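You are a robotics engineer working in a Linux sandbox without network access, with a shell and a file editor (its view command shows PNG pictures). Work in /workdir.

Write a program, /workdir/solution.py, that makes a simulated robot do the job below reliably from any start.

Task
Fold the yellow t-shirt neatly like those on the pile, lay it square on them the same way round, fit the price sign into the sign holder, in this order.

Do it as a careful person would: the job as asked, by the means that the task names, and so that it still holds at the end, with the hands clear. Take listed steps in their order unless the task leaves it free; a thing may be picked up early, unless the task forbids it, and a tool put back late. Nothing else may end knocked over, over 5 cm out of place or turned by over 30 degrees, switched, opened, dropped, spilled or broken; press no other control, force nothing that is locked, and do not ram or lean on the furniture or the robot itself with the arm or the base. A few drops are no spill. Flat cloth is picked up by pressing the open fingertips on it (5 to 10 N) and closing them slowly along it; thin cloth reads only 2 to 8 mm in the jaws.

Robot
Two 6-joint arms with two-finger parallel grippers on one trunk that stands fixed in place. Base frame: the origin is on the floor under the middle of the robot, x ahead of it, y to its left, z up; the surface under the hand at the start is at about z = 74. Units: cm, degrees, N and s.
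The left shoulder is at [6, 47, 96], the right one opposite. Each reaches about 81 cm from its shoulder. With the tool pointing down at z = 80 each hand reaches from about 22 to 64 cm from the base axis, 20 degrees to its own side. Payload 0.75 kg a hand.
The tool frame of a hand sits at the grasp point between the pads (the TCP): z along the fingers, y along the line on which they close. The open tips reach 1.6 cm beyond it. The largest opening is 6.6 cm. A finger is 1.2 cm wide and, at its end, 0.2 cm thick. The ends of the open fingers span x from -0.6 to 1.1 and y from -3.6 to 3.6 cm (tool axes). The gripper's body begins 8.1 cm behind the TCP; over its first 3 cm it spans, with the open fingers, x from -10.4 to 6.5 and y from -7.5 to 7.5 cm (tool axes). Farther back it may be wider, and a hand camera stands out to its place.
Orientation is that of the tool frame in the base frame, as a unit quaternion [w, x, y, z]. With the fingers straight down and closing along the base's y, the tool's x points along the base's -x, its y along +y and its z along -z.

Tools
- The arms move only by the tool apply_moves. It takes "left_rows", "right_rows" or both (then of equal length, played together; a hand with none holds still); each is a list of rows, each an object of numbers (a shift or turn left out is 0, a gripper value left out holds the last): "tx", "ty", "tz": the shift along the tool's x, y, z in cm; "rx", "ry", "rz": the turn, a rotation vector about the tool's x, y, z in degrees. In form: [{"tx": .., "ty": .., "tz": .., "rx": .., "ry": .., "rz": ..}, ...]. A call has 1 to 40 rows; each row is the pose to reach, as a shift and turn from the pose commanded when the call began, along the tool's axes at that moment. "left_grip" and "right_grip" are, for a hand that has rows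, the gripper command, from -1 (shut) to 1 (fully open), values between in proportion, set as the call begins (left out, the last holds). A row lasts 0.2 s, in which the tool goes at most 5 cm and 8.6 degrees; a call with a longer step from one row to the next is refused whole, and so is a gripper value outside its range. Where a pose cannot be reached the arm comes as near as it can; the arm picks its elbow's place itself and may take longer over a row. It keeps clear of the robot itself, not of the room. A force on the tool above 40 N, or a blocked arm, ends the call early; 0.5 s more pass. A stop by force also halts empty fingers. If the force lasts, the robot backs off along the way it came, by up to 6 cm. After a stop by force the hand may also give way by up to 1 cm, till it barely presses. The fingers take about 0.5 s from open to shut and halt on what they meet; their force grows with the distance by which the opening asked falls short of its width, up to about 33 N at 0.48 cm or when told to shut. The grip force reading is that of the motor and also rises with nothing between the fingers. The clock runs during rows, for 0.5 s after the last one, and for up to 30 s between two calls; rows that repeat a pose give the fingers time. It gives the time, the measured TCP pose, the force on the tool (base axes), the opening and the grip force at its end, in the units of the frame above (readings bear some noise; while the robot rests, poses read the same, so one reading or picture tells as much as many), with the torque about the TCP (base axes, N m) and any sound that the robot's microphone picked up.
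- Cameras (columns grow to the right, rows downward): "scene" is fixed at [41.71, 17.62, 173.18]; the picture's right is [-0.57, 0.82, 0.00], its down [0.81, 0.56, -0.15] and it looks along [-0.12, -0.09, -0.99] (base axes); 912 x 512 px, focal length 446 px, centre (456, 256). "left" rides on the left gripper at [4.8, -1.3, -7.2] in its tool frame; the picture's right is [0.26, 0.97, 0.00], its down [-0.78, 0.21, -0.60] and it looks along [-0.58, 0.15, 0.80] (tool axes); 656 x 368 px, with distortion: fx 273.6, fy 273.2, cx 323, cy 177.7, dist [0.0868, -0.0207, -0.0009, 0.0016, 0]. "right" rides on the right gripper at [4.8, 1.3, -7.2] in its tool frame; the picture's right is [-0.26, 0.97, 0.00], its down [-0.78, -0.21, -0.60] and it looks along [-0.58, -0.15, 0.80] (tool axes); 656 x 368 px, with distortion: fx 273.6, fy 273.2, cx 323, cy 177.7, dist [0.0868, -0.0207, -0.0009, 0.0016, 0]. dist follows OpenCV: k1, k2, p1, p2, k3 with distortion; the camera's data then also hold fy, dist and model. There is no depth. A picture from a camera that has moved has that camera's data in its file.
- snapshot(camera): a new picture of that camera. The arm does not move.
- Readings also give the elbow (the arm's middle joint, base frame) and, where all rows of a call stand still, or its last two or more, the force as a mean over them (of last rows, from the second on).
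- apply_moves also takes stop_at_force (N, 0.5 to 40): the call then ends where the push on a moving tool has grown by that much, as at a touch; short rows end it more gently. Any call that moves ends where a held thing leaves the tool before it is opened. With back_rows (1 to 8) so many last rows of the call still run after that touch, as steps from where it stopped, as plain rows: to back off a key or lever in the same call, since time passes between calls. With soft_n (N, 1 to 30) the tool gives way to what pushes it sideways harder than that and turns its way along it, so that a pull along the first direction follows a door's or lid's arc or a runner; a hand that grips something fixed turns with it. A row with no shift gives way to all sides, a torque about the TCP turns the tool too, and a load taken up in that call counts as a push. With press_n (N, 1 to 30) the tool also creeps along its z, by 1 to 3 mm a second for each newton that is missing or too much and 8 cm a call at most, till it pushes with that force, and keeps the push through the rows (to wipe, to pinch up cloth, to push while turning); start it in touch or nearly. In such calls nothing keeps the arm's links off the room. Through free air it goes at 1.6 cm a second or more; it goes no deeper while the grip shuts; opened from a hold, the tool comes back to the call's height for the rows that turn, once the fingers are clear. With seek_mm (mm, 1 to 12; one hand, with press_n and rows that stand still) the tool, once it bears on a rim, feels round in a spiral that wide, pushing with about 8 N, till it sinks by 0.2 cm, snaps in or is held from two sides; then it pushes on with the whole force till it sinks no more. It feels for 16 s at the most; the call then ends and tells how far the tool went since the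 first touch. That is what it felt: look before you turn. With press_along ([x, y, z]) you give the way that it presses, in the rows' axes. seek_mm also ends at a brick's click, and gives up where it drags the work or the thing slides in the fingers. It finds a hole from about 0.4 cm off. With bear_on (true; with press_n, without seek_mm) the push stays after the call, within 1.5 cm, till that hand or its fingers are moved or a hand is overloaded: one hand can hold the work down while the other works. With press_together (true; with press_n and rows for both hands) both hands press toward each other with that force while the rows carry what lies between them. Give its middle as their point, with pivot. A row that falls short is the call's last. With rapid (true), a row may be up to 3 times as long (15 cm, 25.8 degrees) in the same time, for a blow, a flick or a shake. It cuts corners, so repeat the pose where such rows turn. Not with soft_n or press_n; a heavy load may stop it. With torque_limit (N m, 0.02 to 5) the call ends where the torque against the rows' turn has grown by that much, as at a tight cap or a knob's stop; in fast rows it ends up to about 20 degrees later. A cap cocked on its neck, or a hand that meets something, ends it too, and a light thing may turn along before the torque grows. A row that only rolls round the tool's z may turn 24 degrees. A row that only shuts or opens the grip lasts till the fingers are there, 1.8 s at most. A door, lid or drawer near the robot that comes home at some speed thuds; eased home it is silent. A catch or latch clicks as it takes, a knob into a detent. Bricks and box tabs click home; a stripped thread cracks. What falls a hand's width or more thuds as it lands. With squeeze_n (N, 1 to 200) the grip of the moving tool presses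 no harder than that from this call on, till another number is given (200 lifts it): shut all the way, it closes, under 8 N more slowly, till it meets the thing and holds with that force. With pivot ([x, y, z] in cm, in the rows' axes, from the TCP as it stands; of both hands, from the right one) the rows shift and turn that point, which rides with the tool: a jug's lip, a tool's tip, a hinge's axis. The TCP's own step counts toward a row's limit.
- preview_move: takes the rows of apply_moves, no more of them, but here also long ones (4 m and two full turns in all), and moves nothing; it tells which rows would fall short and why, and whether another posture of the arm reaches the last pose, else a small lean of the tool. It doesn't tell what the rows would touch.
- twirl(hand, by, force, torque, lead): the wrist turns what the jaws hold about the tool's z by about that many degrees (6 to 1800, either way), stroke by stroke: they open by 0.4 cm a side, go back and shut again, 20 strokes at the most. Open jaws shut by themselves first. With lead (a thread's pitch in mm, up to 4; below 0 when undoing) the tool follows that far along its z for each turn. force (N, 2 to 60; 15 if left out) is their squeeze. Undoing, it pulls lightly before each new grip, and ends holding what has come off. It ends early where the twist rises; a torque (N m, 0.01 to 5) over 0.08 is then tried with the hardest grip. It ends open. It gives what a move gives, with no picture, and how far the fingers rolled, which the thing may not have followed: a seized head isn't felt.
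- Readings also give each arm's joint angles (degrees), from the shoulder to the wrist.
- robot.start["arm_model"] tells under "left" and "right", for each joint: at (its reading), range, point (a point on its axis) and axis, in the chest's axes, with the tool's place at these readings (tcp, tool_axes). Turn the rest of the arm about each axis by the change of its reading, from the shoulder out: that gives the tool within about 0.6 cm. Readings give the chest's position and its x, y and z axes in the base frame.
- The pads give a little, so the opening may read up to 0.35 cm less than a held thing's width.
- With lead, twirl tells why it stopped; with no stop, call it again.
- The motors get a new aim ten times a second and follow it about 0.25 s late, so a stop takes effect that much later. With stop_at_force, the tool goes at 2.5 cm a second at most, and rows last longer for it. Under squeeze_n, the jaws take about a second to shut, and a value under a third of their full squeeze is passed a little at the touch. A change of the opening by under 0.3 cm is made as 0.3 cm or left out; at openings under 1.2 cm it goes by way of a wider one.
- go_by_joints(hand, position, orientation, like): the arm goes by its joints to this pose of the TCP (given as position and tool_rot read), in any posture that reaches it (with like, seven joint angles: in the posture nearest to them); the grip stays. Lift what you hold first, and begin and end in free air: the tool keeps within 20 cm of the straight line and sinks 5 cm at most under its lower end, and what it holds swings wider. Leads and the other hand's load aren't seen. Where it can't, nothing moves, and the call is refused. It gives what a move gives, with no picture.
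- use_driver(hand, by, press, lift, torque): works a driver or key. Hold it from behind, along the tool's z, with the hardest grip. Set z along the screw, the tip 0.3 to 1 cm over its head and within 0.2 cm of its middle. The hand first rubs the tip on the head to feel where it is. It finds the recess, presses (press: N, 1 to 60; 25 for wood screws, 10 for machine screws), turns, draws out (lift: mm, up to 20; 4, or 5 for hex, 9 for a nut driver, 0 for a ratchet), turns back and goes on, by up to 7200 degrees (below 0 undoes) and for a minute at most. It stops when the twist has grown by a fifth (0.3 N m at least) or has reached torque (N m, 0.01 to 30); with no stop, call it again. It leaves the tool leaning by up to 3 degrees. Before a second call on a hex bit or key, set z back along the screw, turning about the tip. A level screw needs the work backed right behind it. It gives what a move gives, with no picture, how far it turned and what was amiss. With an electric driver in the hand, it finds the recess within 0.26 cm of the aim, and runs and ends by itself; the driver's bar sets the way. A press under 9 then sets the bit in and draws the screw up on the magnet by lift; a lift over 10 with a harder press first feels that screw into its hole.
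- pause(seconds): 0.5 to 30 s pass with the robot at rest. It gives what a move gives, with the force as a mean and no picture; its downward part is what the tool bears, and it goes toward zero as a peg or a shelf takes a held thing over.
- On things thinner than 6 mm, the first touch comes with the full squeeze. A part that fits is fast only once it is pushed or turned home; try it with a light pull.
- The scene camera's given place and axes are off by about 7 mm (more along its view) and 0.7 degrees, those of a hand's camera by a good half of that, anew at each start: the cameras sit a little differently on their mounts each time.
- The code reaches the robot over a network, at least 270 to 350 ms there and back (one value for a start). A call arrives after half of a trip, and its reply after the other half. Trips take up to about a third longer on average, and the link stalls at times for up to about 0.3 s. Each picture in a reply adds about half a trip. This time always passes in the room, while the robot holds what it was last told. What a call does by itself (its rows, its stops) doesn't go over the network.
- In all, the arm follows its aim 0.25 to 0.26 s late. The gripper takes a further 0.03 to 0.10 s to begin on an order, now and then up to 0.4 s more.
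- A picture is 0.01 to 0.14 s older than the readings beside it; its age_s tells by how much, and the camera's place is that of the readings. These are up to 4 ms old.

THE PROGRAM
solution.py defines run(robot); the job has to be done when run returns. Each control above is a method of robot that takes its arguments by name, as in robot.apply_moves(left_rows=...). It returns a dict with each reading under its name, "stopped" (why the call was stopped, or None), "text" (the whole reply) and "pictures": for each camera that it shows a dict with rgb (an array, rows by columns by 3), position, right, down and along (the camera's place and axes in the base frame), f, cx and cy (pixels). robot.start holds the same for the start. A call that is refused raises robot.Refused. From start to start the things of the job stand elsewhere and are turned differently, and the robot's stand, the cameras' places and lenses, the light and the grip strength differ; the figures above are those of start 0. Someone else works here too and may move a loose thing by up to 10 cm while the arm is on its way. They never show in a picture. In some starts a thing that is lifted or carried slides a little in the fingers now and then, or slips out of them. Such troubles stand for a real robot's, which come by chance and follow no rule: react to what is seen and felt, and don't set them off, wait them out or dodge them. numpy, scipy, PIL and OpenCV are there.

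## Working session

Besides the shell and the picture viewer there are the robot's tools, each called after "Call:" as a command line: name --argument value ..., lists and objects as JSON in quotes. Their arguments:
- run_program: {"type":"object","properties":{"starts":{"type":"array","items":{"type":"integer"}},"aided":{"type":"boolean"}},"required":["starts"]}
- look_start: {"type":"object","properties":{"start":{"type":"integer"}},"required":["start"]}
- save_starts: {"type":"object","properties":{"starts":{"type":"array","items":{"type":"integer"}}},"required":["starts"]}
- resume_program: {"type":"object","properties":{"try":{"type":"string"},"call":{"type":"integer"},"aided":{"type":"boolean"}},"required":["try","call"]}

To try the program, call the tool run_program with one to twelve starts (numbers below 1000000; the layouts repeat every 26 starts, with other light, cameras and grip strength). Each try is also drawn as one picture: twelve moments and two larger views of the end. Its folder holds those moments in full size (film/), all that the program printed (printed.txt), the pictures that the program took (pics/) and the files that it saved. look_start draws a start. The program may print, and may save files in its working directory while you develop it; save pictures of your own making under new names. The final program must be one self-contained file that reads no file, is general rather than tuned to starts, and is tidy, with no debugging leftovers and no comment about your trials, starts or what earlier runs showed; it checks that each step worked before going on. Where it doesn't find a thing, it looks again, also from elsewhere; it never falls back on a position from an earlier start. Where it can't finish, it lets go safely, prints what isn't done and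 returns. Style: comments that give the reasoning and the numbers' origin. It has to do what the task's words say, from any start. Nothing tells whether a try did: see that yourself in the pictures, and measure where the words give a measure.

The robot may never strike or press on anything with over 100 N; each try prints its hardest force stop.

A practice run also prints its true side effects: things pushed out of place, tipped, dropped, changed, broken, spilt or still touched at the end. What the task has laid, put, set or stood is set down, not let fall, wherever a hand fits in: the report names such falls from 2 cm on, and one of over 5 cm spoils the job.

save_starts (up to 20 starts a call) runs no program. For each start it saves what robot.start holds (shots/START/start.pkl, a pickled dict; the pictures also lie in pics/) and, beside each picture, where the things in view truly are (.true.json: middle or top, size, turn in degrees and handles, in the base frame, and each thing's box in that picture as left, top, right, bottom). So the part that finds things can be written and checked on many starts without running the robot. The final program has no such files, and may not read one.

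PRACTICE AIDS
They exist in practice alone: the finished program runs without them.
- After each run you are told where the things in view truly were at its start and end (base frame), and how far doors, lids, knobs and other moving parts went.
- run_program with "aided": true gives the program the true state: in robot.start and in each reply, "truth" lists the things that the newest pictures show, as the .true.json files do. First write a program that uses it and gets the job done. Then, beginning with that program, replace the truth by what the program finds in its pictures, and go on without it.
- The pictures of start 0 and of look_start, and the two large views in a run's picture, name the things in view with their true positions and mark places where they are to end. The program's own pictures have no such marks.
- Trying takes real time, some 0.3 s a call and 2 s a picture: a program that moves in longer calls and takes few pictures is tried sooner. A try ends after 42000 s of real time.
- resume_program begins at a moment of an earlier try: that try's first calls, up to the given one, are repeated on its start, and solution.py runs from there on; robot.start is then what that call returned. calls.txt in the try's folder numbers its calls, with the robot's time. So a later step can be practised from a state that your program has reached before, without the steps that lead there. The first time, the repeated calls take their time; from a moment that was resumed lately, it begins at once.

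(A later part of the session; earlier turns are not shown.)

```bash
cd /workdir && sed -n 275,392p src/p5.py
```

```text
                self.heap_moved = True
        raise Trouble("the shirt's sleeves do not come within reach")

    def pinch(self, grips):
        """Press the open fingertips on the cloth and shut them along it, hand after hand.
        Gives the headings that the hands came to have."""
        arms, headings = self.arms, {}
        for count in range(4):
            poses = {}
            for hand, grip in grips.items():
                spot = at(grip.spot, self.room.height(grip.spot) + 0.3)
                headings[hand], tilt = level(hand, spot, grip.heading, grip.tilt)
                poses[hand] = swung(touching(spot, headings[hand], tilt), spot, way(headings[hand]), grip.roll)
            arms.touch_down(poses, {hand: grip.jaws for hand, grip in grips.items()})
            for hand in grips:
                arms.press(hand, 6)
                arms.set_jaws({hand: 1.3}, **arms.pressing(hand, 6))
                self.shut_on_cloth(hand)
            self.taken_at.update(poses)
            # After a miss the fingers try again close by, opened wider. In the end a thin hold has to do.
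            grips = {hand: grip._replace(spot=grip.spot + grip.shift, jaws=min(grip.jaws + 0.7, 6.6))
                     for hand, grip in grips.items() if arms.opening(hand) < (grip.thick if count < 2 else HELD)}
            if not grips:
                return headings
            # Fingers that opened while still pressed down would wedge on the table.
            arms.lift(list(grips), 0.5, jaws={hand: grip.jaws for hand, grip in grips.items()})
        raise Trouble("the fingers get no hold of the cloth")

    def shut_on_cloth(self, hand):
        """Jaws that meet cloth slowly halt at a few newtons; eased and shut anew, they grip fully."""
        arms = self.arms
        point, turn = arms.aimed[hand]
        arms.play({hand: [(point - 0.3 * UP, turn)]}, {hand: 0})
        out = [(arms.opening(hand), arms.reply[hand + "_grip_force"])]  #DEV
        for ease in (0.1, 0.1, 0.3):
            if arms.reply[hand + "_grip_force"] > 14:
                break
            arms.set_jaws({hand: arms.opening(hand) + ease})
            arms.set_jaws({hand: 0})
            out.append((arms.opening(hand), arms.reply[hand + "_grip_force"]))  #DEV
        log('GRIP', hand, out)  #DEV

    def check_hold(self, hands=HANDS):
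        if any(self.arms.opening(hand) < HELD for hand in hands):
            raise Slip("the shirt slipped from the fingers")

    def carry(self, routes, **options):
        """Move the hands with the cloth in them."""
        self.arms.move(routes, stops=1, **options)
        self.check_hold(routes)
        # The soft arms trail by up to 5 cm.
        if any(np.linalg.norm(self.arms.pose(hand)[0] - poses[-1][0]) > 7 for hand, poses in routes.items()):
            raise Trouble("the arms do not get through with the shirt")

    def lead(self, stages, pose):
        """Carry cloth through stages, each a point for each hand's fingertips. What a hand misses
        at one stage is made up for at the next, so that both keep level with each other."""
        arms, extra = self.arms, dict.fromkeys(HANDS, 0)
        for stage in stages:
            self.carry({hand: [pose(hand, point + extra[hand])] for hand, point in stage.items()}, step=2.5)
            extra = {hand: np.clip(extra[hand] + point - arms.tip(hand), -3.5, 3.5) for hand, point in stage.items()}
            log('   miss', *[arms.tip(hand) - point for hand, point in stage.items()])  #DEV
            self.peek()  #DEV

    def release(self, hands, jaws):
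        self.arms.set_jaws(dict.fromkeys(hands, jaws))
        self.arms.lift(hands, 9, step=3)
        self.taken_at.clear()

    def leave_fold(self, outward):
        """Let go of a fold so that the open fingers stroke it flat as they leave it."""
        arms = self.arms
        arms.set_jaws(dict.fromkeys(HANDS, 2.5))
        arms.move({hand: [leaned(hand, point + 3.5 * outward + 0.9 * UP, turn, 0)] for hand, (point, turn) in arms.aimed.items()}, step=1.5)
        self.release(HANDS, 2.5)

    def let_go(self):
        """Put whatever is held back where it was taken, and clear the hands."""
        arms = self.arms
        held = {hand: pose for hand, pose in self.taken_at.items()
                if arms.opening(hand) > HELD and arms.reply[hand + "_grip_force"] > 2}
        if held:
            arms.move({hand: [leaned(hand, at(point, max(arms.pose(hand)[0][2], point[2] + 5)), turn)]
                       for hand, (point, turn) in held.items()}, step=3)
            arms.move({hand: [(point + UP, turn)] for hand, (point, turn) in held.items()}, step=2, stop_at_force=15)
            self.release(list(held), 6.6)
        arms.park()

    def lift_heap(self):
        """Take the heap by both sleeves' ends, and draw them out of it."""
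        for _ in range(4):
            spots = self.place_heap(self.room.pile)
            if self.hover(spots):
                break
        across = unit(spots["left"] - spots["right"])
        self.pinch({hand: Grip(spots[hand], heading_of(across), 4, -0.7 * side * across) for hand, side in SIDES.items()})
        # The heap's bulk lies on the shoulders, and would wrap round them if they were lifted
        # straight up. Drawn ahead, low and taut, they come out from under it. The right hand has
        # to clear the pile.
        line = Place(spots["left"], -12)
        span = np.linalg.norm(spots["left"] - spots["right"])
        self.carry({"left": [carrying("left", line(ahead, 0, z), 15) for ahead, z in ((1, 79), (8, 82), (18, 88), (18, 96))],
                    "right": [carrying("right", line(ahead, -width, z), 15)
                              for ahead, width, z in ((1, span, 87), (8, span / 2 + 18, 89), (18, 42, 91), (18, 43, 96))]}, step=3)

    def find_sleeves(self, chest):
        """Where to pinch the sleeves that lie to both sides of that place; None if one offers no hold."""
        room, spots = self.room, {}
        for hand, side in SIDES.items():
            # Held nearer to the armpits, the shirt would tuck its shoulders under as it is spread.
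            sleeve = chest.to_base(combinations(np.arange(-2.5, 4.5, 0.5), side * np.arange(14, SLEEVE - 0.5, 0.5), [TABLE + 0.7]))
            free = (room.pinch_room(hand, sleeve) > -2) & ~Chart.read(room.off_table, sleeve + 2 * side * chest.left)

            def end(view):
                # Well within the cloth, as far out as can be, and near the line through the chest.
                points = sleeve[free & np.all([view.sample("cloth", sleeve + way(heading)) > 0.5 for heading in range(0, 360, 60)], 0)]
                own = chest.to_own(points)
                return points[(side * own[:, 1] - 0.3 * np.abs(own[:, 0])).argmax()] if len(points) > 8 else None
```

```bash
cd /workdir && for s in 244 ; do echo "=== $s"; tail -40 runs/050_start$s/log.txt | cut -c1-220; cat runs/050_start$s/printed.txt | tail -20 | cut -c1-200; done; diff /tmp/src_049/p5.py src/p5.py | head -150
```

```text
=== 244
COLLAR [-0.4 -0.6] 0.065
[120 hover t=242.6 w=2650] r [62.8 -5.6 91.9] e[-0.2 -0.4 -1.1] F[-7 -5 -2] o3.51 g0.1 q[36  1 51  0] | l [48.4 -9.1 92. ] e[-0.1  0.2 -1. ] F[-6  9  0] o2.55 g0.1 q[35  2 52  0] 
  snap 121 scene ('own', [[54.4, 18.9, 75.6], [68.6, -7.2, 77.7], [56.4, -13.8, 74.7], [47.1, 21.2, 74.6]], [61.5, 2.8, 78.7], 80.8) ([55.5, -2.0], 22.0) ([55.2, -1.8], 20.0)
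DISTURBED 0.0
   GAP 122 1.0 0 6
[122 pinch t=245.1 w=2658] r [62.2 -6.3 81.4] e[-0.5 -0.3 -1.2] F[-8 -4  0] o5.4 g0.1 q[ 32  22  54 -28] | l [47.6 -8.4 81.5] e[ 0.1  0.2 -0.5] F[ 1 -1  1] o3.95 g0.1 q[ 46 -37  42  59] 
   REACH 123 right -0.1
[123 pinch t=246.6 w=2687] r [63.  -6.  80.5] e[-0.2 -0.3  0. ] F[-8 -5  6] o5.39 g0.1 q[ 28  22  52 -29] | l [47.6 -8.4 80.1] e[0.1 0.3 0.2] F[-6  8 10] o3.99 g0.6 q[ 46 -38  40  61] 
   REACH 124 right -0.1
[124 pinch t=248.4 w=2713] r [63.  -6.  80.5] e[-0.3 -0.3 -0. ] F[ 1 -1  8] o5.38 g0.0 q[ 28  22  52 -29] 
[125 pinch t=250.7 w=2759] r [63.  -6.  80.2] e[ 0.1 -0.1 -0.2] F[ 2  0 10] o1.18 g0.0 q[ 29  23  51 -29] 
[126 shut_on_cloth t=252.2 w=2794] r [63.1 -6.  80.2] e[0.  0.  0.3] F[ 1 -1 10] o0.41 g5.4 q[ 29  23  51 -29] 
[127 shut_on_cloth t=254.7 w=2844] r [63.1 -6.  80.3] e[0.1 0.  0.4] F[-5 -4  0] o0.5 g0.9 q[ 29  23  52 -29] 
[128 shut_on_cloth t=255.9 w=2877] r [63.1 -6.  80.4] e[0.1 0.  0.5] F[-7 -3  0] o0.31 g19.6 q[ 28  23  52 -29] 
GRIP right [(0.41, 5.4), (0.31, 19.6)]
[129 pinch t=257.8 w=2927] l [47.6 -8.6 80.1] e[0.2 0.1 0.2] F[-2  2  9] o4.0 g1.1 q[ 46 -39  40  61] 
[130 pinch t=259.6 w=2964] l [47.8 -8.5 80.1] e[ 0.2  0.1 -0. ] F[-2  3  8] o1.3 g2.4 q[ 46 -38  40  60] 
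[131 shut_on_cloth t=261.1 w=2996] l [47.8 -8.6 80.1] e[ 0.  -0.1  0.3] F[0 1 6] o0.29 g20.3 q[ 46 -39  40  62] 
GRIP left [(0.29, 20.3)]
HELD AT [ 4.65 -8.25 79.35] [19.87 -8.88 79.05] [-8.97 -4.44 79.35] [ 6.18 -6.04 79.05] {'right': np.float64(52.866944599318856), 'left': np.float64(-24.116808052533568)}
  snap 132 scene ('own', [[54.2, 18.4, 75.6], [67.0, -5.5, 79.1], [56.4, -13.8, 74.7], [47.2, 20.8, 74.9]], [61.3, 2.0, 78.7], 81.3) ([55.5, -2.1], 23.0) ([55.2, -1.8], 20.0)
[133 carry t=263.9 w=3057] r [60.7 -6.8 85.9] e[-0.5 -0.1 -4. ] F[ 3  2 -1] o0.29 g20.5 q[ 39  21  56 -26] 
  snap 134 scene ('own', [[54.4, 18.3, 75.6], [64.3, -6.4, 82.7], [56.7, -12.7, 74.9], [47.1, 20.7, 74.9]], [60.4, 1.2, 81.3], 85.6) ([55.5, -2.1], 23.0) ([55.2, -1.8], 20.0)
HEM0 27.12 0.12 0.29 [-2.35 -0.82  5.98]
[135 carry t=266.0 w=3097] r [59.2 -7.3 89.1] e[-0.3 -0.  -3.8] F[8 3 0] o0.29 g20.2 q[ 46  21  55 -26] 
  snap 136 scene ('own', [[55.2, 17.8, 75.5], [62.7, -6.9, 85.9], [59.3, -11.3, 75.9], [48.0, 20.3, 75.0]], [59.5, 0.2, 83.3], 88.5) ([55.5, -2.1], 23.0) ([55.2, -1.8], 20.0)
HEM 27.12 2.5 0.29 [-3.86 -1.34  9.19]
   GAP 137 -2.5 4 7
[137 carry t=269.2 w=3156] l [ 45.4 -10.2  83. ] e[-3.5 -0.9 -9.8] F[0 1 0] o0.27 g20.5 q[55 20 29 13] | r [60.9 -8.4 89.9] e[ 1.4 -1.8 -2.6] F[-2 -2  0] o0.29 g20.1 q[ 48  10  51 -20] ['stopped in row 7 (left hand): the
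   GAP 138 -3.1 6 11
[138 carry t=272.6 w=3208] l [ 45.9 -10.1  84.6] e[-3.  -0.8 -8.2] F[ 0 -1  0] o0.27 g19.8 q[54 19 30 14] | r [61.  -8.4 91.6] e[ 1.5 -1.9 -0.8] F[1 0 0] o0.29 g20.1 q[ 49  11  50 -21] ['stopped in row 11 (left hand): th
TROUBLE the arms do not get through with the shirt
   GAP 139 1.0 0 4
[139 let_go t=274.3 w=3236] r [62.5 -5.9 92.3] e[-0.2  0.1  0.6] F[-8 -4  0] o0.29 g20.0 q[ 34  22  55 -27] | l [47.6 -8.6 85.4] e[ 0.1 -0.   0.8] F[-4  7  1] o0.27 g19.9 q[ 47 -35  43  57] 
[140 let_go t=279.3 w=3288] r [62.6 -6.  81.8] e[-0.  -0.   0.6] F[-7 -4  1] o0.29 g20.0 q[ 32  23  52 -29] | l [47.8 -8.7 82.1] e[ 0.3 -0.1  1.5] F[-1 -1  2] o0.27 g20.3 q[ 47 -38  40  61] 
[141 release t=281.6 w=3313] r [62.6 -6.  81.8] e[-0.  -0.   0.6] F[-2 -2  0] o6.59 g0.0 q[ 32  22  52 -29] | l [47.7 -8.6 81.6] e[ 0.2 -0.   1. ] F[-2  6  1] o6.57 g0.1 q[ 47 -38  40  61] 
[142 release t=283.1 w=3326] r [62.4 -6.  88.5] e[-0.2 -0.  -1.7] F[6 5 0] o6.59 g0.1 q[ 36  23  52 -29] | l [47.4 -8.2 87.2] e[-0.1  0.5 -2.4] F[ 0  0 -2] o6.58 g0.0 q[ 45 -32  48  53] 
[143 park t=284.4 w=3329] l [47.4 -8.6 93.1] e[ 0.   0.2 -2.5] F[ 1 -2 -1] o6.58 g0.1 q[ 39 -30  54  48] | r [62.5 -6.  93.6] e[-0.2 -0.  -2.5] F[ 0 -1 -2] o6.59 g0.0 q[ 33  22  56 -27] 
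[144 park t=287.1 w=3330] l [ 32.6  61.8 109.2] e[ 0.5  0.2 -0.8] F[4 2 2] o6.58 g0.1 q[94  3 96  0] 
[145 park t=289.4 w=3332] r [ 32.8 -62.1 109.2] e[ 0.5 -0.1 -0.8] F[ 4 -2  1] o6.59 g0.0 q[94  1 96  0] 
Not done: fold; the arms do not get through with the shirt.
489c489
<         headings = self.pinch({"left": Grip(line(-0.5, SEAM + 0.3), line.heading + 90, 3.5, -0.3 * line.ahead, thick=0.225),
---
>         headings = self.pinch({"left": Grip(line(-0.5, SEAM + 0.3), line.heading + 90, 3.5, 0.1 * line.ahead, thick=0.225),
509a510,528
>     def level_halves(self, planned):
>         """Stroke the doubled shirt's upper half along, till its neck is level with the hem and both
>         have the pile under them. Gives the fold as it is seen then, and the hem's overhang."""
>         for count in range(3):
>             fold = self.search(lambda view: find_doubled(view, planned), planned(11))
>             if fold is None:
>                 raise Trouble("the shirt does not lie neatly doubled")
>             overhang = hem_overhang(self.last_view, fold, planned)
>             # The pile's top falls away from 10 cm beyond its middle on, and a finger has to rest 0.5 cm short of the neck.
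>             spare = 10.7 - self.room.pile.to_own(fold(NECK, -CREASE))[0]
>             log('LEVEL', count, overhang, spare)  #DEV
>             length = np.clip(min(overhang - 0.3, spare), -2.5, 2.5)
>             if count == 2 or (abs(length) < 1.1 and spare > -0.4):
>                 return fold, overhang
>             self.stroke(fold, length)
> 
>     def stroke(self, fold, length):
>         self.drag("right", fold(10.3 + np.copysign(3.3, length), -CREASE, PILE_TOP + 0.6), length * fold.ahead, 0)
> 
516,517c535,538
<         corner = corner[self.last_view.sample("cloth", corner) > 0.5]
<         self.carry({"right": [leaned("right", point + UP * z - fold.ahead * back, turn) for z, back in ((5, 0.5), (10, 2))]}, step=2.5)
---
>         corner = corner[self.scene().sample("cloth", corner) > 0.5]
>         self.carry({"right": [leaned("right", point + UP * z - fold.ahead * back, turn) for z, back in ((5, 0.5), (10, 2))]}, step=2.5)  #DEV
>         log('HEM0', len(corner) / 16, np.sum(self.scene().sample("table", corner) > 0.5) / 16, arms.opening("right"), arms.pose("right")[0] - point)  #DEV
>         self.carry({"right": [leaned("right", point + UP * z - fold.ahead * back, turn) for z, back in ((10, 2), (13, 3.8))]}, step=2.5)
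520,521c541
<         # The corner may be out of view, but the thickness tells too: the shoulder alone reads 0.33 at most.
<         if bared > 1.2 or arms.opening("right") > 0.335:
---
>         if bared > 1.2 or len(corner) / 16 < 10:
523c543
<         self.carry({"right": [(point + UP * z - fold.ahead * back, turn) for z, back in ((4, 0.5), (0.6, 0))]}, step=2)
---
>         self.carry({"right": [(point + UP * z - fold.ahead * back, turn) for z, back in ((7, 1.5), (3, 0.7), (0.6, 0.7))]}, step=2)
526c546
<     def take_crease(self, fold):
---
>     def take_crease(self, planned):
531,533c551
<             fold = self.search(lambda view: find_doubled(view, fold), fold(11))
<             if fold is None:
<                 raise Trouble("the shirt does not lie neatly doubled")
---
>             fold, overhang = self.level_halves(planned)
537c555
<             inset = max(NEAR_PINCH, -9.2 - pile.to_own(fold(0, -CREASE))[0])
---
>             inset = max(NEAR_PINCH + 0.6 * overhang, -9.2 - pile.to_own(fold(0, -CREASE))[0])
544c562
<         far = Grip(spots["right"], fold.heading + 33, 5.4, -1.2 * fold.ahead, 35, 6)
---
>         far = Grip(spots["right"], fold.heading + 33, 5.4, -0.5 * fold.ahead, 35, 6)
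546a565
>         good, far = far, self.spoil(far)  #DEV
547a567
>         far = good  #DEV
550,553c570,576
<         # Each new pinch gathers more cloth and takes the collar off the middle, so there is just one.
<         if not self.has_hem(fold):
<             arms.set_jaws({"right": far.jaws})
<             headings.update(self.pinch({"right": far._replace(spot=far.spot + 0.5 * fold.ahead - 0.3 * fold.left)}))
---
>         # A new pinch gathers cloth from the right only, lest it take the collar off the middle.
>         again = far._replace(spot=far.spot - 0.3 * fold.ahead - 1.1 * fold.left, jaws=4.4, roll=9)
>         for _ in range(2):
>             if self.has_hem(fold):
>                 break
>             arms.set_jaws({"right": again.jaws})
>             headings.update(self.pinch({"right": again}))
```

```bash
cd /workdir && for s in 235 304 157 287 243 310; do echo "=== $s"; grep -E "^(MEAS|OVERHANG|LEVEL|HEM|SPOILT|PACKET|Not done|STUCK|Traceback)" runs/050_start$s/log.txt 2>/dev/null | cut -c1-230; done; cat src/e35.py 2>/dev/null || ls src dev
```

```text
=== 235
OVERHANG [0.99 1.17 0.46]
MEAS start 0.99 [-0.61  0.18] [ 19.56  13.49  21.21 -13.3   19.47  -0.2 ]
OVERHANG [-1.22  1.57 -1.13]
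MEAS stroke 2 -1.13 [ 0.49 -0.09] [ 19.57  13.59  21.92 -13.33  20.6    1.02]
OVERHANG [1.33 1.57 0.76]
MEAS stroke -2 1.33 [-0.83  0.2 ] [ 19.56  13.49  21.67 -13.59  19.73   0.16]
OVERHANG [1.33 1.43 0.75]
LEVEL 0 1.33 0.83
HEM0 15.94 1.12 0.35 [-2.02 -0.59  6.26]
HEM 15.94 6.75 0.35 [-3.7  -0.8   9.37]
=== 304
OVERHANG [1.45 1.3  1.57]
MEAS start 1.45 [-1.42  0.66] [ 18.04  14.91  21.68 -13.97  19.27   0.63]
OVERHANG [ 1.1   1.57 -0.94]
MEAS stroke 2 1.1 [0.34 1.44] [ 18.51  14.56  22.85 -13.28  20.37   1.53]
OVERHANG [1.8  1.17 1.34]
MEAS stroke -2 1.34 [-1.24  1.27] [ 18.51  14.56  21.8  -13.78  19.61   1.  ]
OVERHANG [ 0.99  1.7  -0.6 ]
MEAS tug 2 0.99 [0.19 1.3 ] [ 18.51  14.56  21.8  -13.78  19.61   1.  ]
HEM0 17.69 1.56 0.43 [-2.17 -0.66  5.86]
HEM 17.69 4.12 0.43 [-3.74 -0.53  8.84]
PACKET [ 0.63 -0.79] -7.03 0.5578769
=== 157
OVERHANG [-0.52 -1.93 -0.43]
MEAS start -0.52 [0. 0.] [ 20.45  14.77  21.11 -13.7   15.4   -2.3 ]
OVERHANG [-1.45 -3.14 -0.43]
MEAS stroke -2 -1.45 [0. 0.] [ 20.53  13.92  19.21 -13.8   13.58  -3.26]
OVERHANG [-0.17 -1.12 -0.43]
MEAS stroke 2 -0.43 [0. 0.] [ 20.76  14.38  21.42 -13.68  15.49  -2.32]
OVERHANG [-0.17 -2.33 -0.43]
MEAS tug -2 -0.43 [0. 0.] [ 20.76  14.38  21.52 -13.7   14.41  -3.27]
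HEM0 19.69 6.69 0.23 [-1.9  -0.65  8.11]
HEM 19.69 15.44 0.23 [-3.67 -1.04 11.19]
PACKET [-7.31  6.4 ] 61.91 0.2438896
PACKET [-6.25  0.16] -6.65 0.32789853
PACKET [-0.54  2.35] 13.06 0.23676875
PACKET [-1.29  2.2 ] 27.41 0.2161676
=== 287
OVERHANG [0.87 0.36 1.18]
MEAS start 0.87 [-1.15  1.05] [ 18.84  15.19  21.23 -13.89  18.94   1.08]
OVERHANG [ 0.06  0.63 -0.79]
MEAS stroke 2 0.06 [0.17 1.34] [ 19.07  15.35  21.85 -13.19  19.9    1.94]
OVERHANG [1.22 0.49 1.75]
MEAS stroke -2 1.22 [-1.56  1.08] [ 19.12  15.04  21.31 -14.01  18.88   1.29]
OVERHANG [1.33 0.63 1.79]
LEVEL 0 1.33 1.35
SPOILT
HEM0 19.81 4.62 0.37 [-1.9  -0.92  6.56]
HEM 19.81 11.56 0.37 [-3.69 -1.06  9.5 ]
=== 243
OVERHANG [-0.17  0.36 -0.3 ]
MEAS start -0.17 [-0.09  1.16] [ 18.24  16.09  20.99 -13.91  20.8   -0.28]
OVERHANG [0.64 0.76 1.98]
MEAS stroke -2 0.76 [-1.62  1.07] [ 18.35  14.95  19.03 -14.69  19.51  -1.28]
OVERHANG [0.17 0.36 0.02]
MEAS stroke 2 0.17 [-0.31  0.75] [ 18.36  15.05  21.25 -13.55  20.45   0.08]
OVERHANG [1.8  1.43 1.71]
MEAS tug -2 1.71 [-1.47  0.78] [ 18.36  15.05  21.23 -13.65  20.32  -0.1 ]
SPOILT
HEM0 21.12 2.12 0.38 [-2.17 -0.75  6.34]
HEM 21.12 5.62 0.38 [-3.84 -1.19  9.07]
=== 310
OVERHANG [-0.75  0.36  0.35]
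MEAS start 0.35 [-0.55  2.01] [ 18.95  16.22  20.65 -14.04  21.29   0.74]
OVERHANG [0.99 0.76 2.56]
MEAS stroke -2 0.99 [-1.97  1.92] [ 18.83  15.62  19.33 -14.7   20.25  -0.43]
OVERHANG [-0.06  0.36  0.72]
MEAS stroke 2 0.36 [-0.82  1.52] [ 18.73  15.73  21.77 -13.38  21.1    1.05]
OVERHANG [2.03 2.24 2.68]
MEAS tug -2 2.24 [-2.14  0.97] [ 18.73  15.73  21.67 -13.37  20.99   0.95]
SPOILT
HEM0 19.0 1.31 0.38 [-2.52 -0.11  6.6 ]
HEM 19.0 5.5 0.38 [-4.23  0.05  9.24]
dev:
ce.py
cf.py
chain.py
clr.py
clr2.py
clr3.py
clr4.py
clr5.py
clr6.py
colors.py
cover.py
cp.py
cv.py
cv2t.py
d129.py
dbl.py
de.py
dh.py
dq.py
dq2.py
dset.py
dv.py
e1.py
e10.py
e11.py
e12.py
e13.py
e14.py
e15.py
e16.py
e17.py
e18.py
e19.py
e2.py
e20.py
e21.py
e22.py
e23.py
e24.py
e25.py
e26.py
e27.py
e28.py
e29.py
e3.py
e30.py
e31.py
e32.py
e33.py
e34.py
e35.py
e4.py
e5.py
e6.py
e7.py
e8.py
e9.py
ed.py
ex.py
far.py
fc.py
fitclear.py
fl.py
fp.py
fq.py
fs.py
geo.py
gs.py
hang.py
heaps.py
hf.py
hh.py
hl.py
hl2.py
hm.py
hp.py
hs.py
hv.py
hv10.py
hv11.py
hv12.py
hv13.py
hv2.py
hv3.py
hv4.py
hv5.py
hv6.py
hv7.py
hv8.py
hv9.py
hvl.py
lay.py
lib0.py
lib1.py
lib2.py
lint.py
lk.py
mock.py
mont.py
neat.py
np.py
ov.py
pin.py
pk.py
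plan.py
plantest.py
pm.py
pt2.py
pt3.py
pt4.py
pt5.py
pt6.py
pt7.py
pt8.py
reach.py
rl.py
rows.py
s44.py
s44b.py
s45.py
seq.py
shift.py
shift2.py
shift3.py
show.py
si.py
side.py
sk.py
sl.py
sp.py
sz.py
tag.py
tops.py
un.py
v1.py
v10.py
v11.py
v12.py
v13.py
v14.py
v15.py
v16.py
v17.py
v18.py
v19.py
v2.py
v20.py
v21.py
v3.py
v4.py
v5.py
v6.py
v7.py
v8.py
v9.py
wide.py
xf.py
xr.py

src:
dev.py
p1.py
p2.py
p3.py
p4.py
p5.py
p6.py
```

```bash
cd /workdir && grep -vE "^\s+(REACH|GAP|miss)" runs/050_start175/log.txt | tail -75 | cut -c1-200
```

```text
[78 shut_on_cloth t=152.7 w=1120] l [41.1 38.9 75.7] e[-0.   0.   0.3] F[0 0 8] o0.29 g9.1 q[119   0  35 -82] 
[79 shut_on_cloth t=154.3 w=1149] l [41.1 38.9 75.7] e[-0.  -0.   0.3] F[-3  1 11] o0.38 g0.0 q[119   0  35 -82] 
[80 shut_on_cloth t=155.4 w=1169] l [41.1 38.9 75.7] e[-0.  -0.   0.3] F[-2  1 10] o0.23 g33.5 q[119   0  35 -82] 
GRIP left [(0.29, 9.1), (0.23, 33.5)]
[81 pinch t=157.2 w=1208] r [39.4 14.5 76.7] e[-0.2  0.1  0.2] F[-5 -5  7] o3.97 g0.0 q[ 43  33  37 -47] 
[82 pinch t=158.6 w=1233] r [39.8 14.3 76.6] e[ 0.3 -0.2 -0. ] F[-2 -4  8] o1.26 g0.2 q[ 43  33  37 -46] 
[83 shut_on_cloth t=159.6 w=1254] r [39.8 14.4 76.6] e[0.  0.1 0.3] F[-5 -8 10] o0.23 g33.7 q[ 43  33  37 -47] 
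GRIP right [(0.23, 33.7)]
[84 carry t=165.5 w=1357] l [58.4 35.1 92.9] e[-0.1 -0.1 -3.4] F[ 0  0 -2] o0.21 g33.2 q[71  0 67  0] | r [49.1 -6.5 92.8] e[-0.5  0.1 -3.9] F[-1  0 -3] o0.21 g32.9 q[47  3 78  0] 
FLAT PLAN (40.3 32.7 h-45.0)
[85 carry t=168.5 w=1411] l [ 62.4  38.4 116.1] e[ 0.4 -0.3 -1.4] F[3 0 2] o0.21 g33.2 q[35  0 84  0] | r [ 30.7   7.8 115.9] e[ 0.1  0.4 -1.8] F[2 1 0] o0.21 g32.3 q[38  2 73  0] 
[86 shake_out t=172.2 w=1481] l [ 56.6  44.7 114.5] e[ 0.9 -0.4 -2.5] F[-1  0 -3] o0.21 g32.9 q[ 36   0 103   0] | r [ 24.4  14.  116.9] e[ 0.1  0.2 -1.1] F[2 2 2] o0.21 g32.6 q[36  3 62  0] 
[87 carry t=174.3 w=1519] l [ 54.4  47.1 112.7] e[ 0.8 -0.2 -2.3] F[ 7 -1  3] o0.21 g33.1 q[49  0 98  0] | r [ 22.2  16.  115. ] e[-0.1  0.2 -1.1] F[ 0 -2 -1] o0.21 g33.3 q[37  3 60  0] 
[88 carry t=179.4 w=1611] l [74.  26.8 80.5] e[-0.4  0.3 -1. ] F[0 0 2] o0.21 g33.2 q[42  0 36  0] | r [42.4 -5.  80.6] e[-0.6  0.  -2.1] F[3 4 0] o0.21 g33.1 q[75  2 49  0] 
[89 release t=180.9 w=1645] l [74.1 26.7 80.4] e[-0.3  0.2 -1.1] F[ 2 -1  1] o4.01 g0.1 q[42  0 36  0] | r [42.5 -5.1 80.5] e[-0.5 -0.1 -2.1] F[ 3  2 -1] o4.01 g0.0 q[76  2 49  0] 
[90 release t=182.4 w=1672] l [73.8 26.6 85.5] e[-0.6  0.1 -5.1] F[-1  0 -1] o4.01 g0.0 q[34  0 48  0] | r [42.4 -5.1 88.3] e[-0.6 -0.2 -3.3] F[ 0  0 -2] o4.01 g0.1 q[69  2 62  0] 
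[91 park t=183.7 w=1674] l [74.3 26.4 91.5] e[-0.1 -0.  -4.5] F[10 -2  0] o4.01 g0.1 q[36  0 47  0] | r [42.5 -4.9 92.6] e[-0.4  0.  -3.4] F[ 0 -1 -3] o4.01 g0.0 q[64  2 70  0] 
[92 park t=186.0 w=1675] l [ 32.6  62.1 109.2] e[ 0.6  0.2 -0.8] F[3 2 2] o4.01 g0.0 q[94  0 96  0] 
[93 park t=188.6 w=1677] r [ 32.8 -61.7 109.1] e[ 0.5 -0.2 -0.9] F[ 4 -2  2] o4.01 g0.0 q[94  3 96  0] 
  snap 94 scene ('own', [[46.1, 23.9, 74.2], [50.5, 14.0, 76.9], [41.3, -2.8, 75.7], [75.0, 25.7, 75.9]], [53.9, 17.6, 74.5], 79.8)
FLAT (56.0 17.0 h-45.0) (44.3 18.9 h-3.6) 0.8 0.29781803 0.6 None
[95 views t=193.0 w=1681] l [ 30.8  33.6 111.6] e[-0.4  0.2 -0.4] F[-3  2 -2] o6.59 g0.0 q[100   0  90   0] 
  snap 96 left ([34.6, -15.6, 76.5], -66.0, 0)
[97 park t=195.8 w=1683] l [ 31.9  61.7 109.6] e[-0.  -0.2 -0.4] F[-3 -2 -2] o6.59 g0.0 q[95  0 96  0] 
FLAT (56.0 17.0 h-45.0) (55.1 24.0 h-49.6) 1.0 0.21015908 0.4 None
  snap 98 scene ('own', [[46.1, 23.9, 74.2], [50.5, 14.0, 76.9], [41.3, -2.8, 75.7], [75.0, 25.7, 75.9]], [53.9, 17.6, 74.5], 79.8)
[99 views t=200.0 w=1687] l [ 52.9  29.5 111.4] e[-0.1 -0.1 -0.6] F[-6  2 -4] o6.59 g0.0 q[ 42   0 102   0] 
  snap 100 left ([34.6, -15.6, 76.5], -66.0, 0)
[101 park t=202.7 w=1689] l [ 32.4  62.  109.2] e[ 0.4  0.1 -0.8] F[3 2 2] o6.59 g0.0 q[94  0 97  0] 
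SLEEVE left 223 [ 1.  21.5 74.7]
  snap 102 scene ('own', [[46.1, 23.9, 74.2], [50.5, 14.0, 76.9], [41.3, -2.8, 75.7], [75.0, 25.7, 75.9]], [53.9, 17.6, 74.5], 79.8)
SLEEVE right 138 [  1.  -21.5  74.7]
[103 hover t=208.0 w=1693] l [74.  25.4 91.9] e[-0.6  0.3 -1.1] F[-8  3  0] o6.59 g0.1 q[39  0 44  0] | r [44.2 -5.3 92.4] e[ 0.  -0.3 -0.6] F[-6 -7 -2] o4.01 g0.1 q[36  3 94  0] 
  snap 104 scene ('own', [[46.1, 23.9, 74.2], [50.5, 14.0, 76.9], [41.3, -2.8, 75.7], [75.0, 25.7, 75.9]], [53.9, 17.6, 74.5], 79.8) ([54.9, -8.8], 6.0) ([54.9, -8.2], 3.0)
DISTURBED 0.0
[105 pinch t=210.5 w=1707] l [72.7 25.7 76.9] e[-0.7  0.5 -1.2] F[-6  3  2] o3.99 g0.2 q[ 52 -37  25  48] | r [44.1 -5.2 82.3] e[-0.  -0.2 -0.2] F[1 2 2] o4.01 g0.0 q[50  3 78  2] 
[106 pinch t=212.0 w=1746] l [74.1 24.9 76.4] e[0.  0.2 0.4] F[-6  4 10] o3.99 g0.2 q[ 46 -37  25  48] | r [44.2 -5.1 79.9] e[-0.1 -0.3 -0.5] F[-1 -2  2] o4.01 g0.1 q[50  3 75  2] 
[107 pinch t=213.9 w=1794] l [74.1 24.9 76.4] e[0.1 0.1 0.4] F[-6  3  7] o3.99 g0.1 q[ 46 -37  25  48] 
[108 pinch t=215.3 w=1829] l [74.  24.5 76.4] e[-0.1 -0.4 -0. ] F[-5  2  7] o1.3 g0.4 q[ 46 -37  25  48] 
[109 shut_on_cloth t=217.1 w=1871] l [74.  24.5 76.4] e[0.  0.  0.3] F[-5  3 10] o0.42 g33.3 q[ 46 -37  25  48] 
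GRIP left [(0.42, 33.3)]
[110 pinch t=219.0 w=1915] r [44.2 -5.  79.4] e[ 0.  -0.1 -1. ] F[0 0 6] o4.01 g0.0 q[51  3 74  2] 
[111 pinch t=220.2 w=1945] r [44.3 -5.  79.3] e[ 0.1  0.  -0.1] F[2 1 7] o1.32 g0.8 q[51  3 73  2] 
[112 shut_on_cloth t=221.8 w=1988] r [44.2 -4.9 79.3] e[-0.1  0.1  0.3] F[-5 -7  8] o0.0 g23.3 q[51  3 73  3] 
GRIP right [(0.0, 23.3)]
[113 pinch t=222.8 w=2016] r [43.9 -4.5 79.3] e[-0.5  0.4 -0.1] F[-2  1  8] o4.62 g0.1 q[51  3 74  3] 
[114 pinch t=224.5 w=2061] r [44.2 -4.7 81.8] e[-0.3 -0.1 -0.8] F[2 3 1] o4.66 g0.0 q[48  3 78  3] 
[115 pinch t=226.0 w=2099] r [44.3 -4.8 79.9] e[-0.5 -0.2 -0.5] F[-5 -4  1] o4.66 g0.1 q[48  3 77  2] 
[116 pinch t=227.8 w=2139] r [44.5 -4.6 79.5] e[-0.3 -0.  -1. ] F[-2 -2  5] o4.64 g0.1 q[48  3 76  2] 
[117 pinch t=229.1 w=2170] r [44.7 -4.7 79.4] e[ 0.2 -0.1 -0.1] F[-6 -8  6] o1.34 g0.0 q[48  3 76  2] 
[118 shut_on_cloth t=230.2 w=2196] r [44.6 -4.6 79.3] e[-0.1  0.1  0.2] F[-5 -8  8] o0.0 g22.7 q[48  3 75  2] 
GRIP right [(0.0, 22.7)]
[119 pinch t=231.3 w=2223] r [44.3 -4.2 79.4] e[-0.4  0.6 -0.2] F[-6 -3  6] o5.33 g0.0 q[48  3 75  2] 
[120 pinch t=233.0 w=2265] r [44.6 -4.3 81.6] e[-0.3  0.  -0.9] F[2 3 1] o5.35 g0.1 q[44  3 80  2] 
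[121 pinch t=234.7 w=2310] r [44.9 -4.2 80. ] e[-0.2  0.1 -0.4] F[1 1 1] o5.35 g0.0 q[44  3 78  2] 
[122 pinch t=236.5 w=2359] r [45.  -4.1 79.4] e[-0.1  0.2 -1. ] F[-1  0  6] o5.35 g0.1 q[45  3 76  3] 
[123 pinch t=237.8 w=2394] r [45.5 -4.4 79.3] e[ 0.5 -0.3 -0.2] F[5 2 6] o1.39 g1.0 q[45  3 76  3] 
[124 shut_on_cloth t=239.5 w=2435] r [45.3 -4.2 79.3] e[-0.2  0.2  0.3] F[ 0 -2  7] o0.0 g25.5 q[45  3 76  2] 
GRIP right [(0.0, 25.5)]
[125 pinch t=241.0 w=2478] r [44.6 -3.7 79.3] e[-0.9  0.7 -0.2] F[-3  1  7] o6.07 g0.1 q[45  3 76  2] 
[126 pinch t=242.8 w=2520] r [44.8 -3.9 82. ] e[-0.5  0.1 -0.5] F[2 2 1] o6.11 g0.0 q[40  3 82  2] 
[127 pinch t=244.3 w=2551] r [44.8 -3.9 79.9] e[-0.8  0.1 -0.5] F[-5 -4  1] o6.11 g0.0 q[41  3 80  2] 
[128 pinch t=246.2 w=2594] r [45.  -3.7 79.5] e[-0.6  0.3 -0.9] F[-3 -4  6] o6.09 g0.1 q[41  3 79  2] 
[129 pinch t=247.7 w=2633] r [45.4 -4.  79.4] e[ 0.4 -0.3 -0.1] F[-3 -5  6] o1.34 g1.1 q[40  3 79  2] 
[130 shut_on_cloth t=249.3 w=2675] r [45.4 -3.8 79.2] e[-0.1  0.2  0.1] F[ 2  2 12] o0.0 g23.4 q[40  3 79  2] 
GRIP right [(0.0, 23.4)]
[131 pinch t=250.9 w=2708] r [44.6 -3.1 79.3] e[-0.8  0.9 -0.3] F[-2  2  9] o6.53 g0.0 q[41  3 78  2] 
TROUBLE the fingers get no hold of the cloth
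[132 let_go t=252.2 w=2729] l [72.6 25.6 76.7] e[-0.8  0.3 -4.1] F[ 6 -3 -3] o0.42 g32.9 q[ 52 -35  26  46] 
[133 let_go t=254.6 w=2771] l [73.2 25.5 76.4] e[-0.2  0.3 -0.3] F[-6  2  7] o0.42 g32.6 q[ 51 -39  24  50] 
[134 release t=256.1 w=2808] l [73.4 25.9 76.5] e[ 0.   0.7 -0.2] F[-2  1  7] o6.57 g0.0 q[ 51 -40  24  51] 
[135 release t=257.6 w=2843] l [72.7 25.9 80.9] e[-0.6  0.7 -4.9] F[-1  1 -3] o6.59 g0.1 q[ 51 -30  31  40] 
[136 park t=259.2 w=2848] l [73.2 25.7 91.2] e[-0.2  0.5 -4.8] F[-1  1 -2] o6.59 g0.0 q[ 43 -22  44  30] | r [44.9 -3.8 92.5] e[-0.5  0.1 -3.5] F[ 0  0 -2] o6.59 g0.0 q[37  3 90  2] 
[137 park t=261.5 w=2850] l [ 32.5  62.1 109.2] e[ 0.6  0.2 -0.8] F[4 2 2] o6.59 g0.1 q[94  0 96  0] 
[138 park t=264.3 w=2851] r [ 32.8 -61.7 109.2] e[ 0.5 -0.2 -0.8] F[ 4 -2  2] o6.59 g0.1 q[94  3 96  0] 
```

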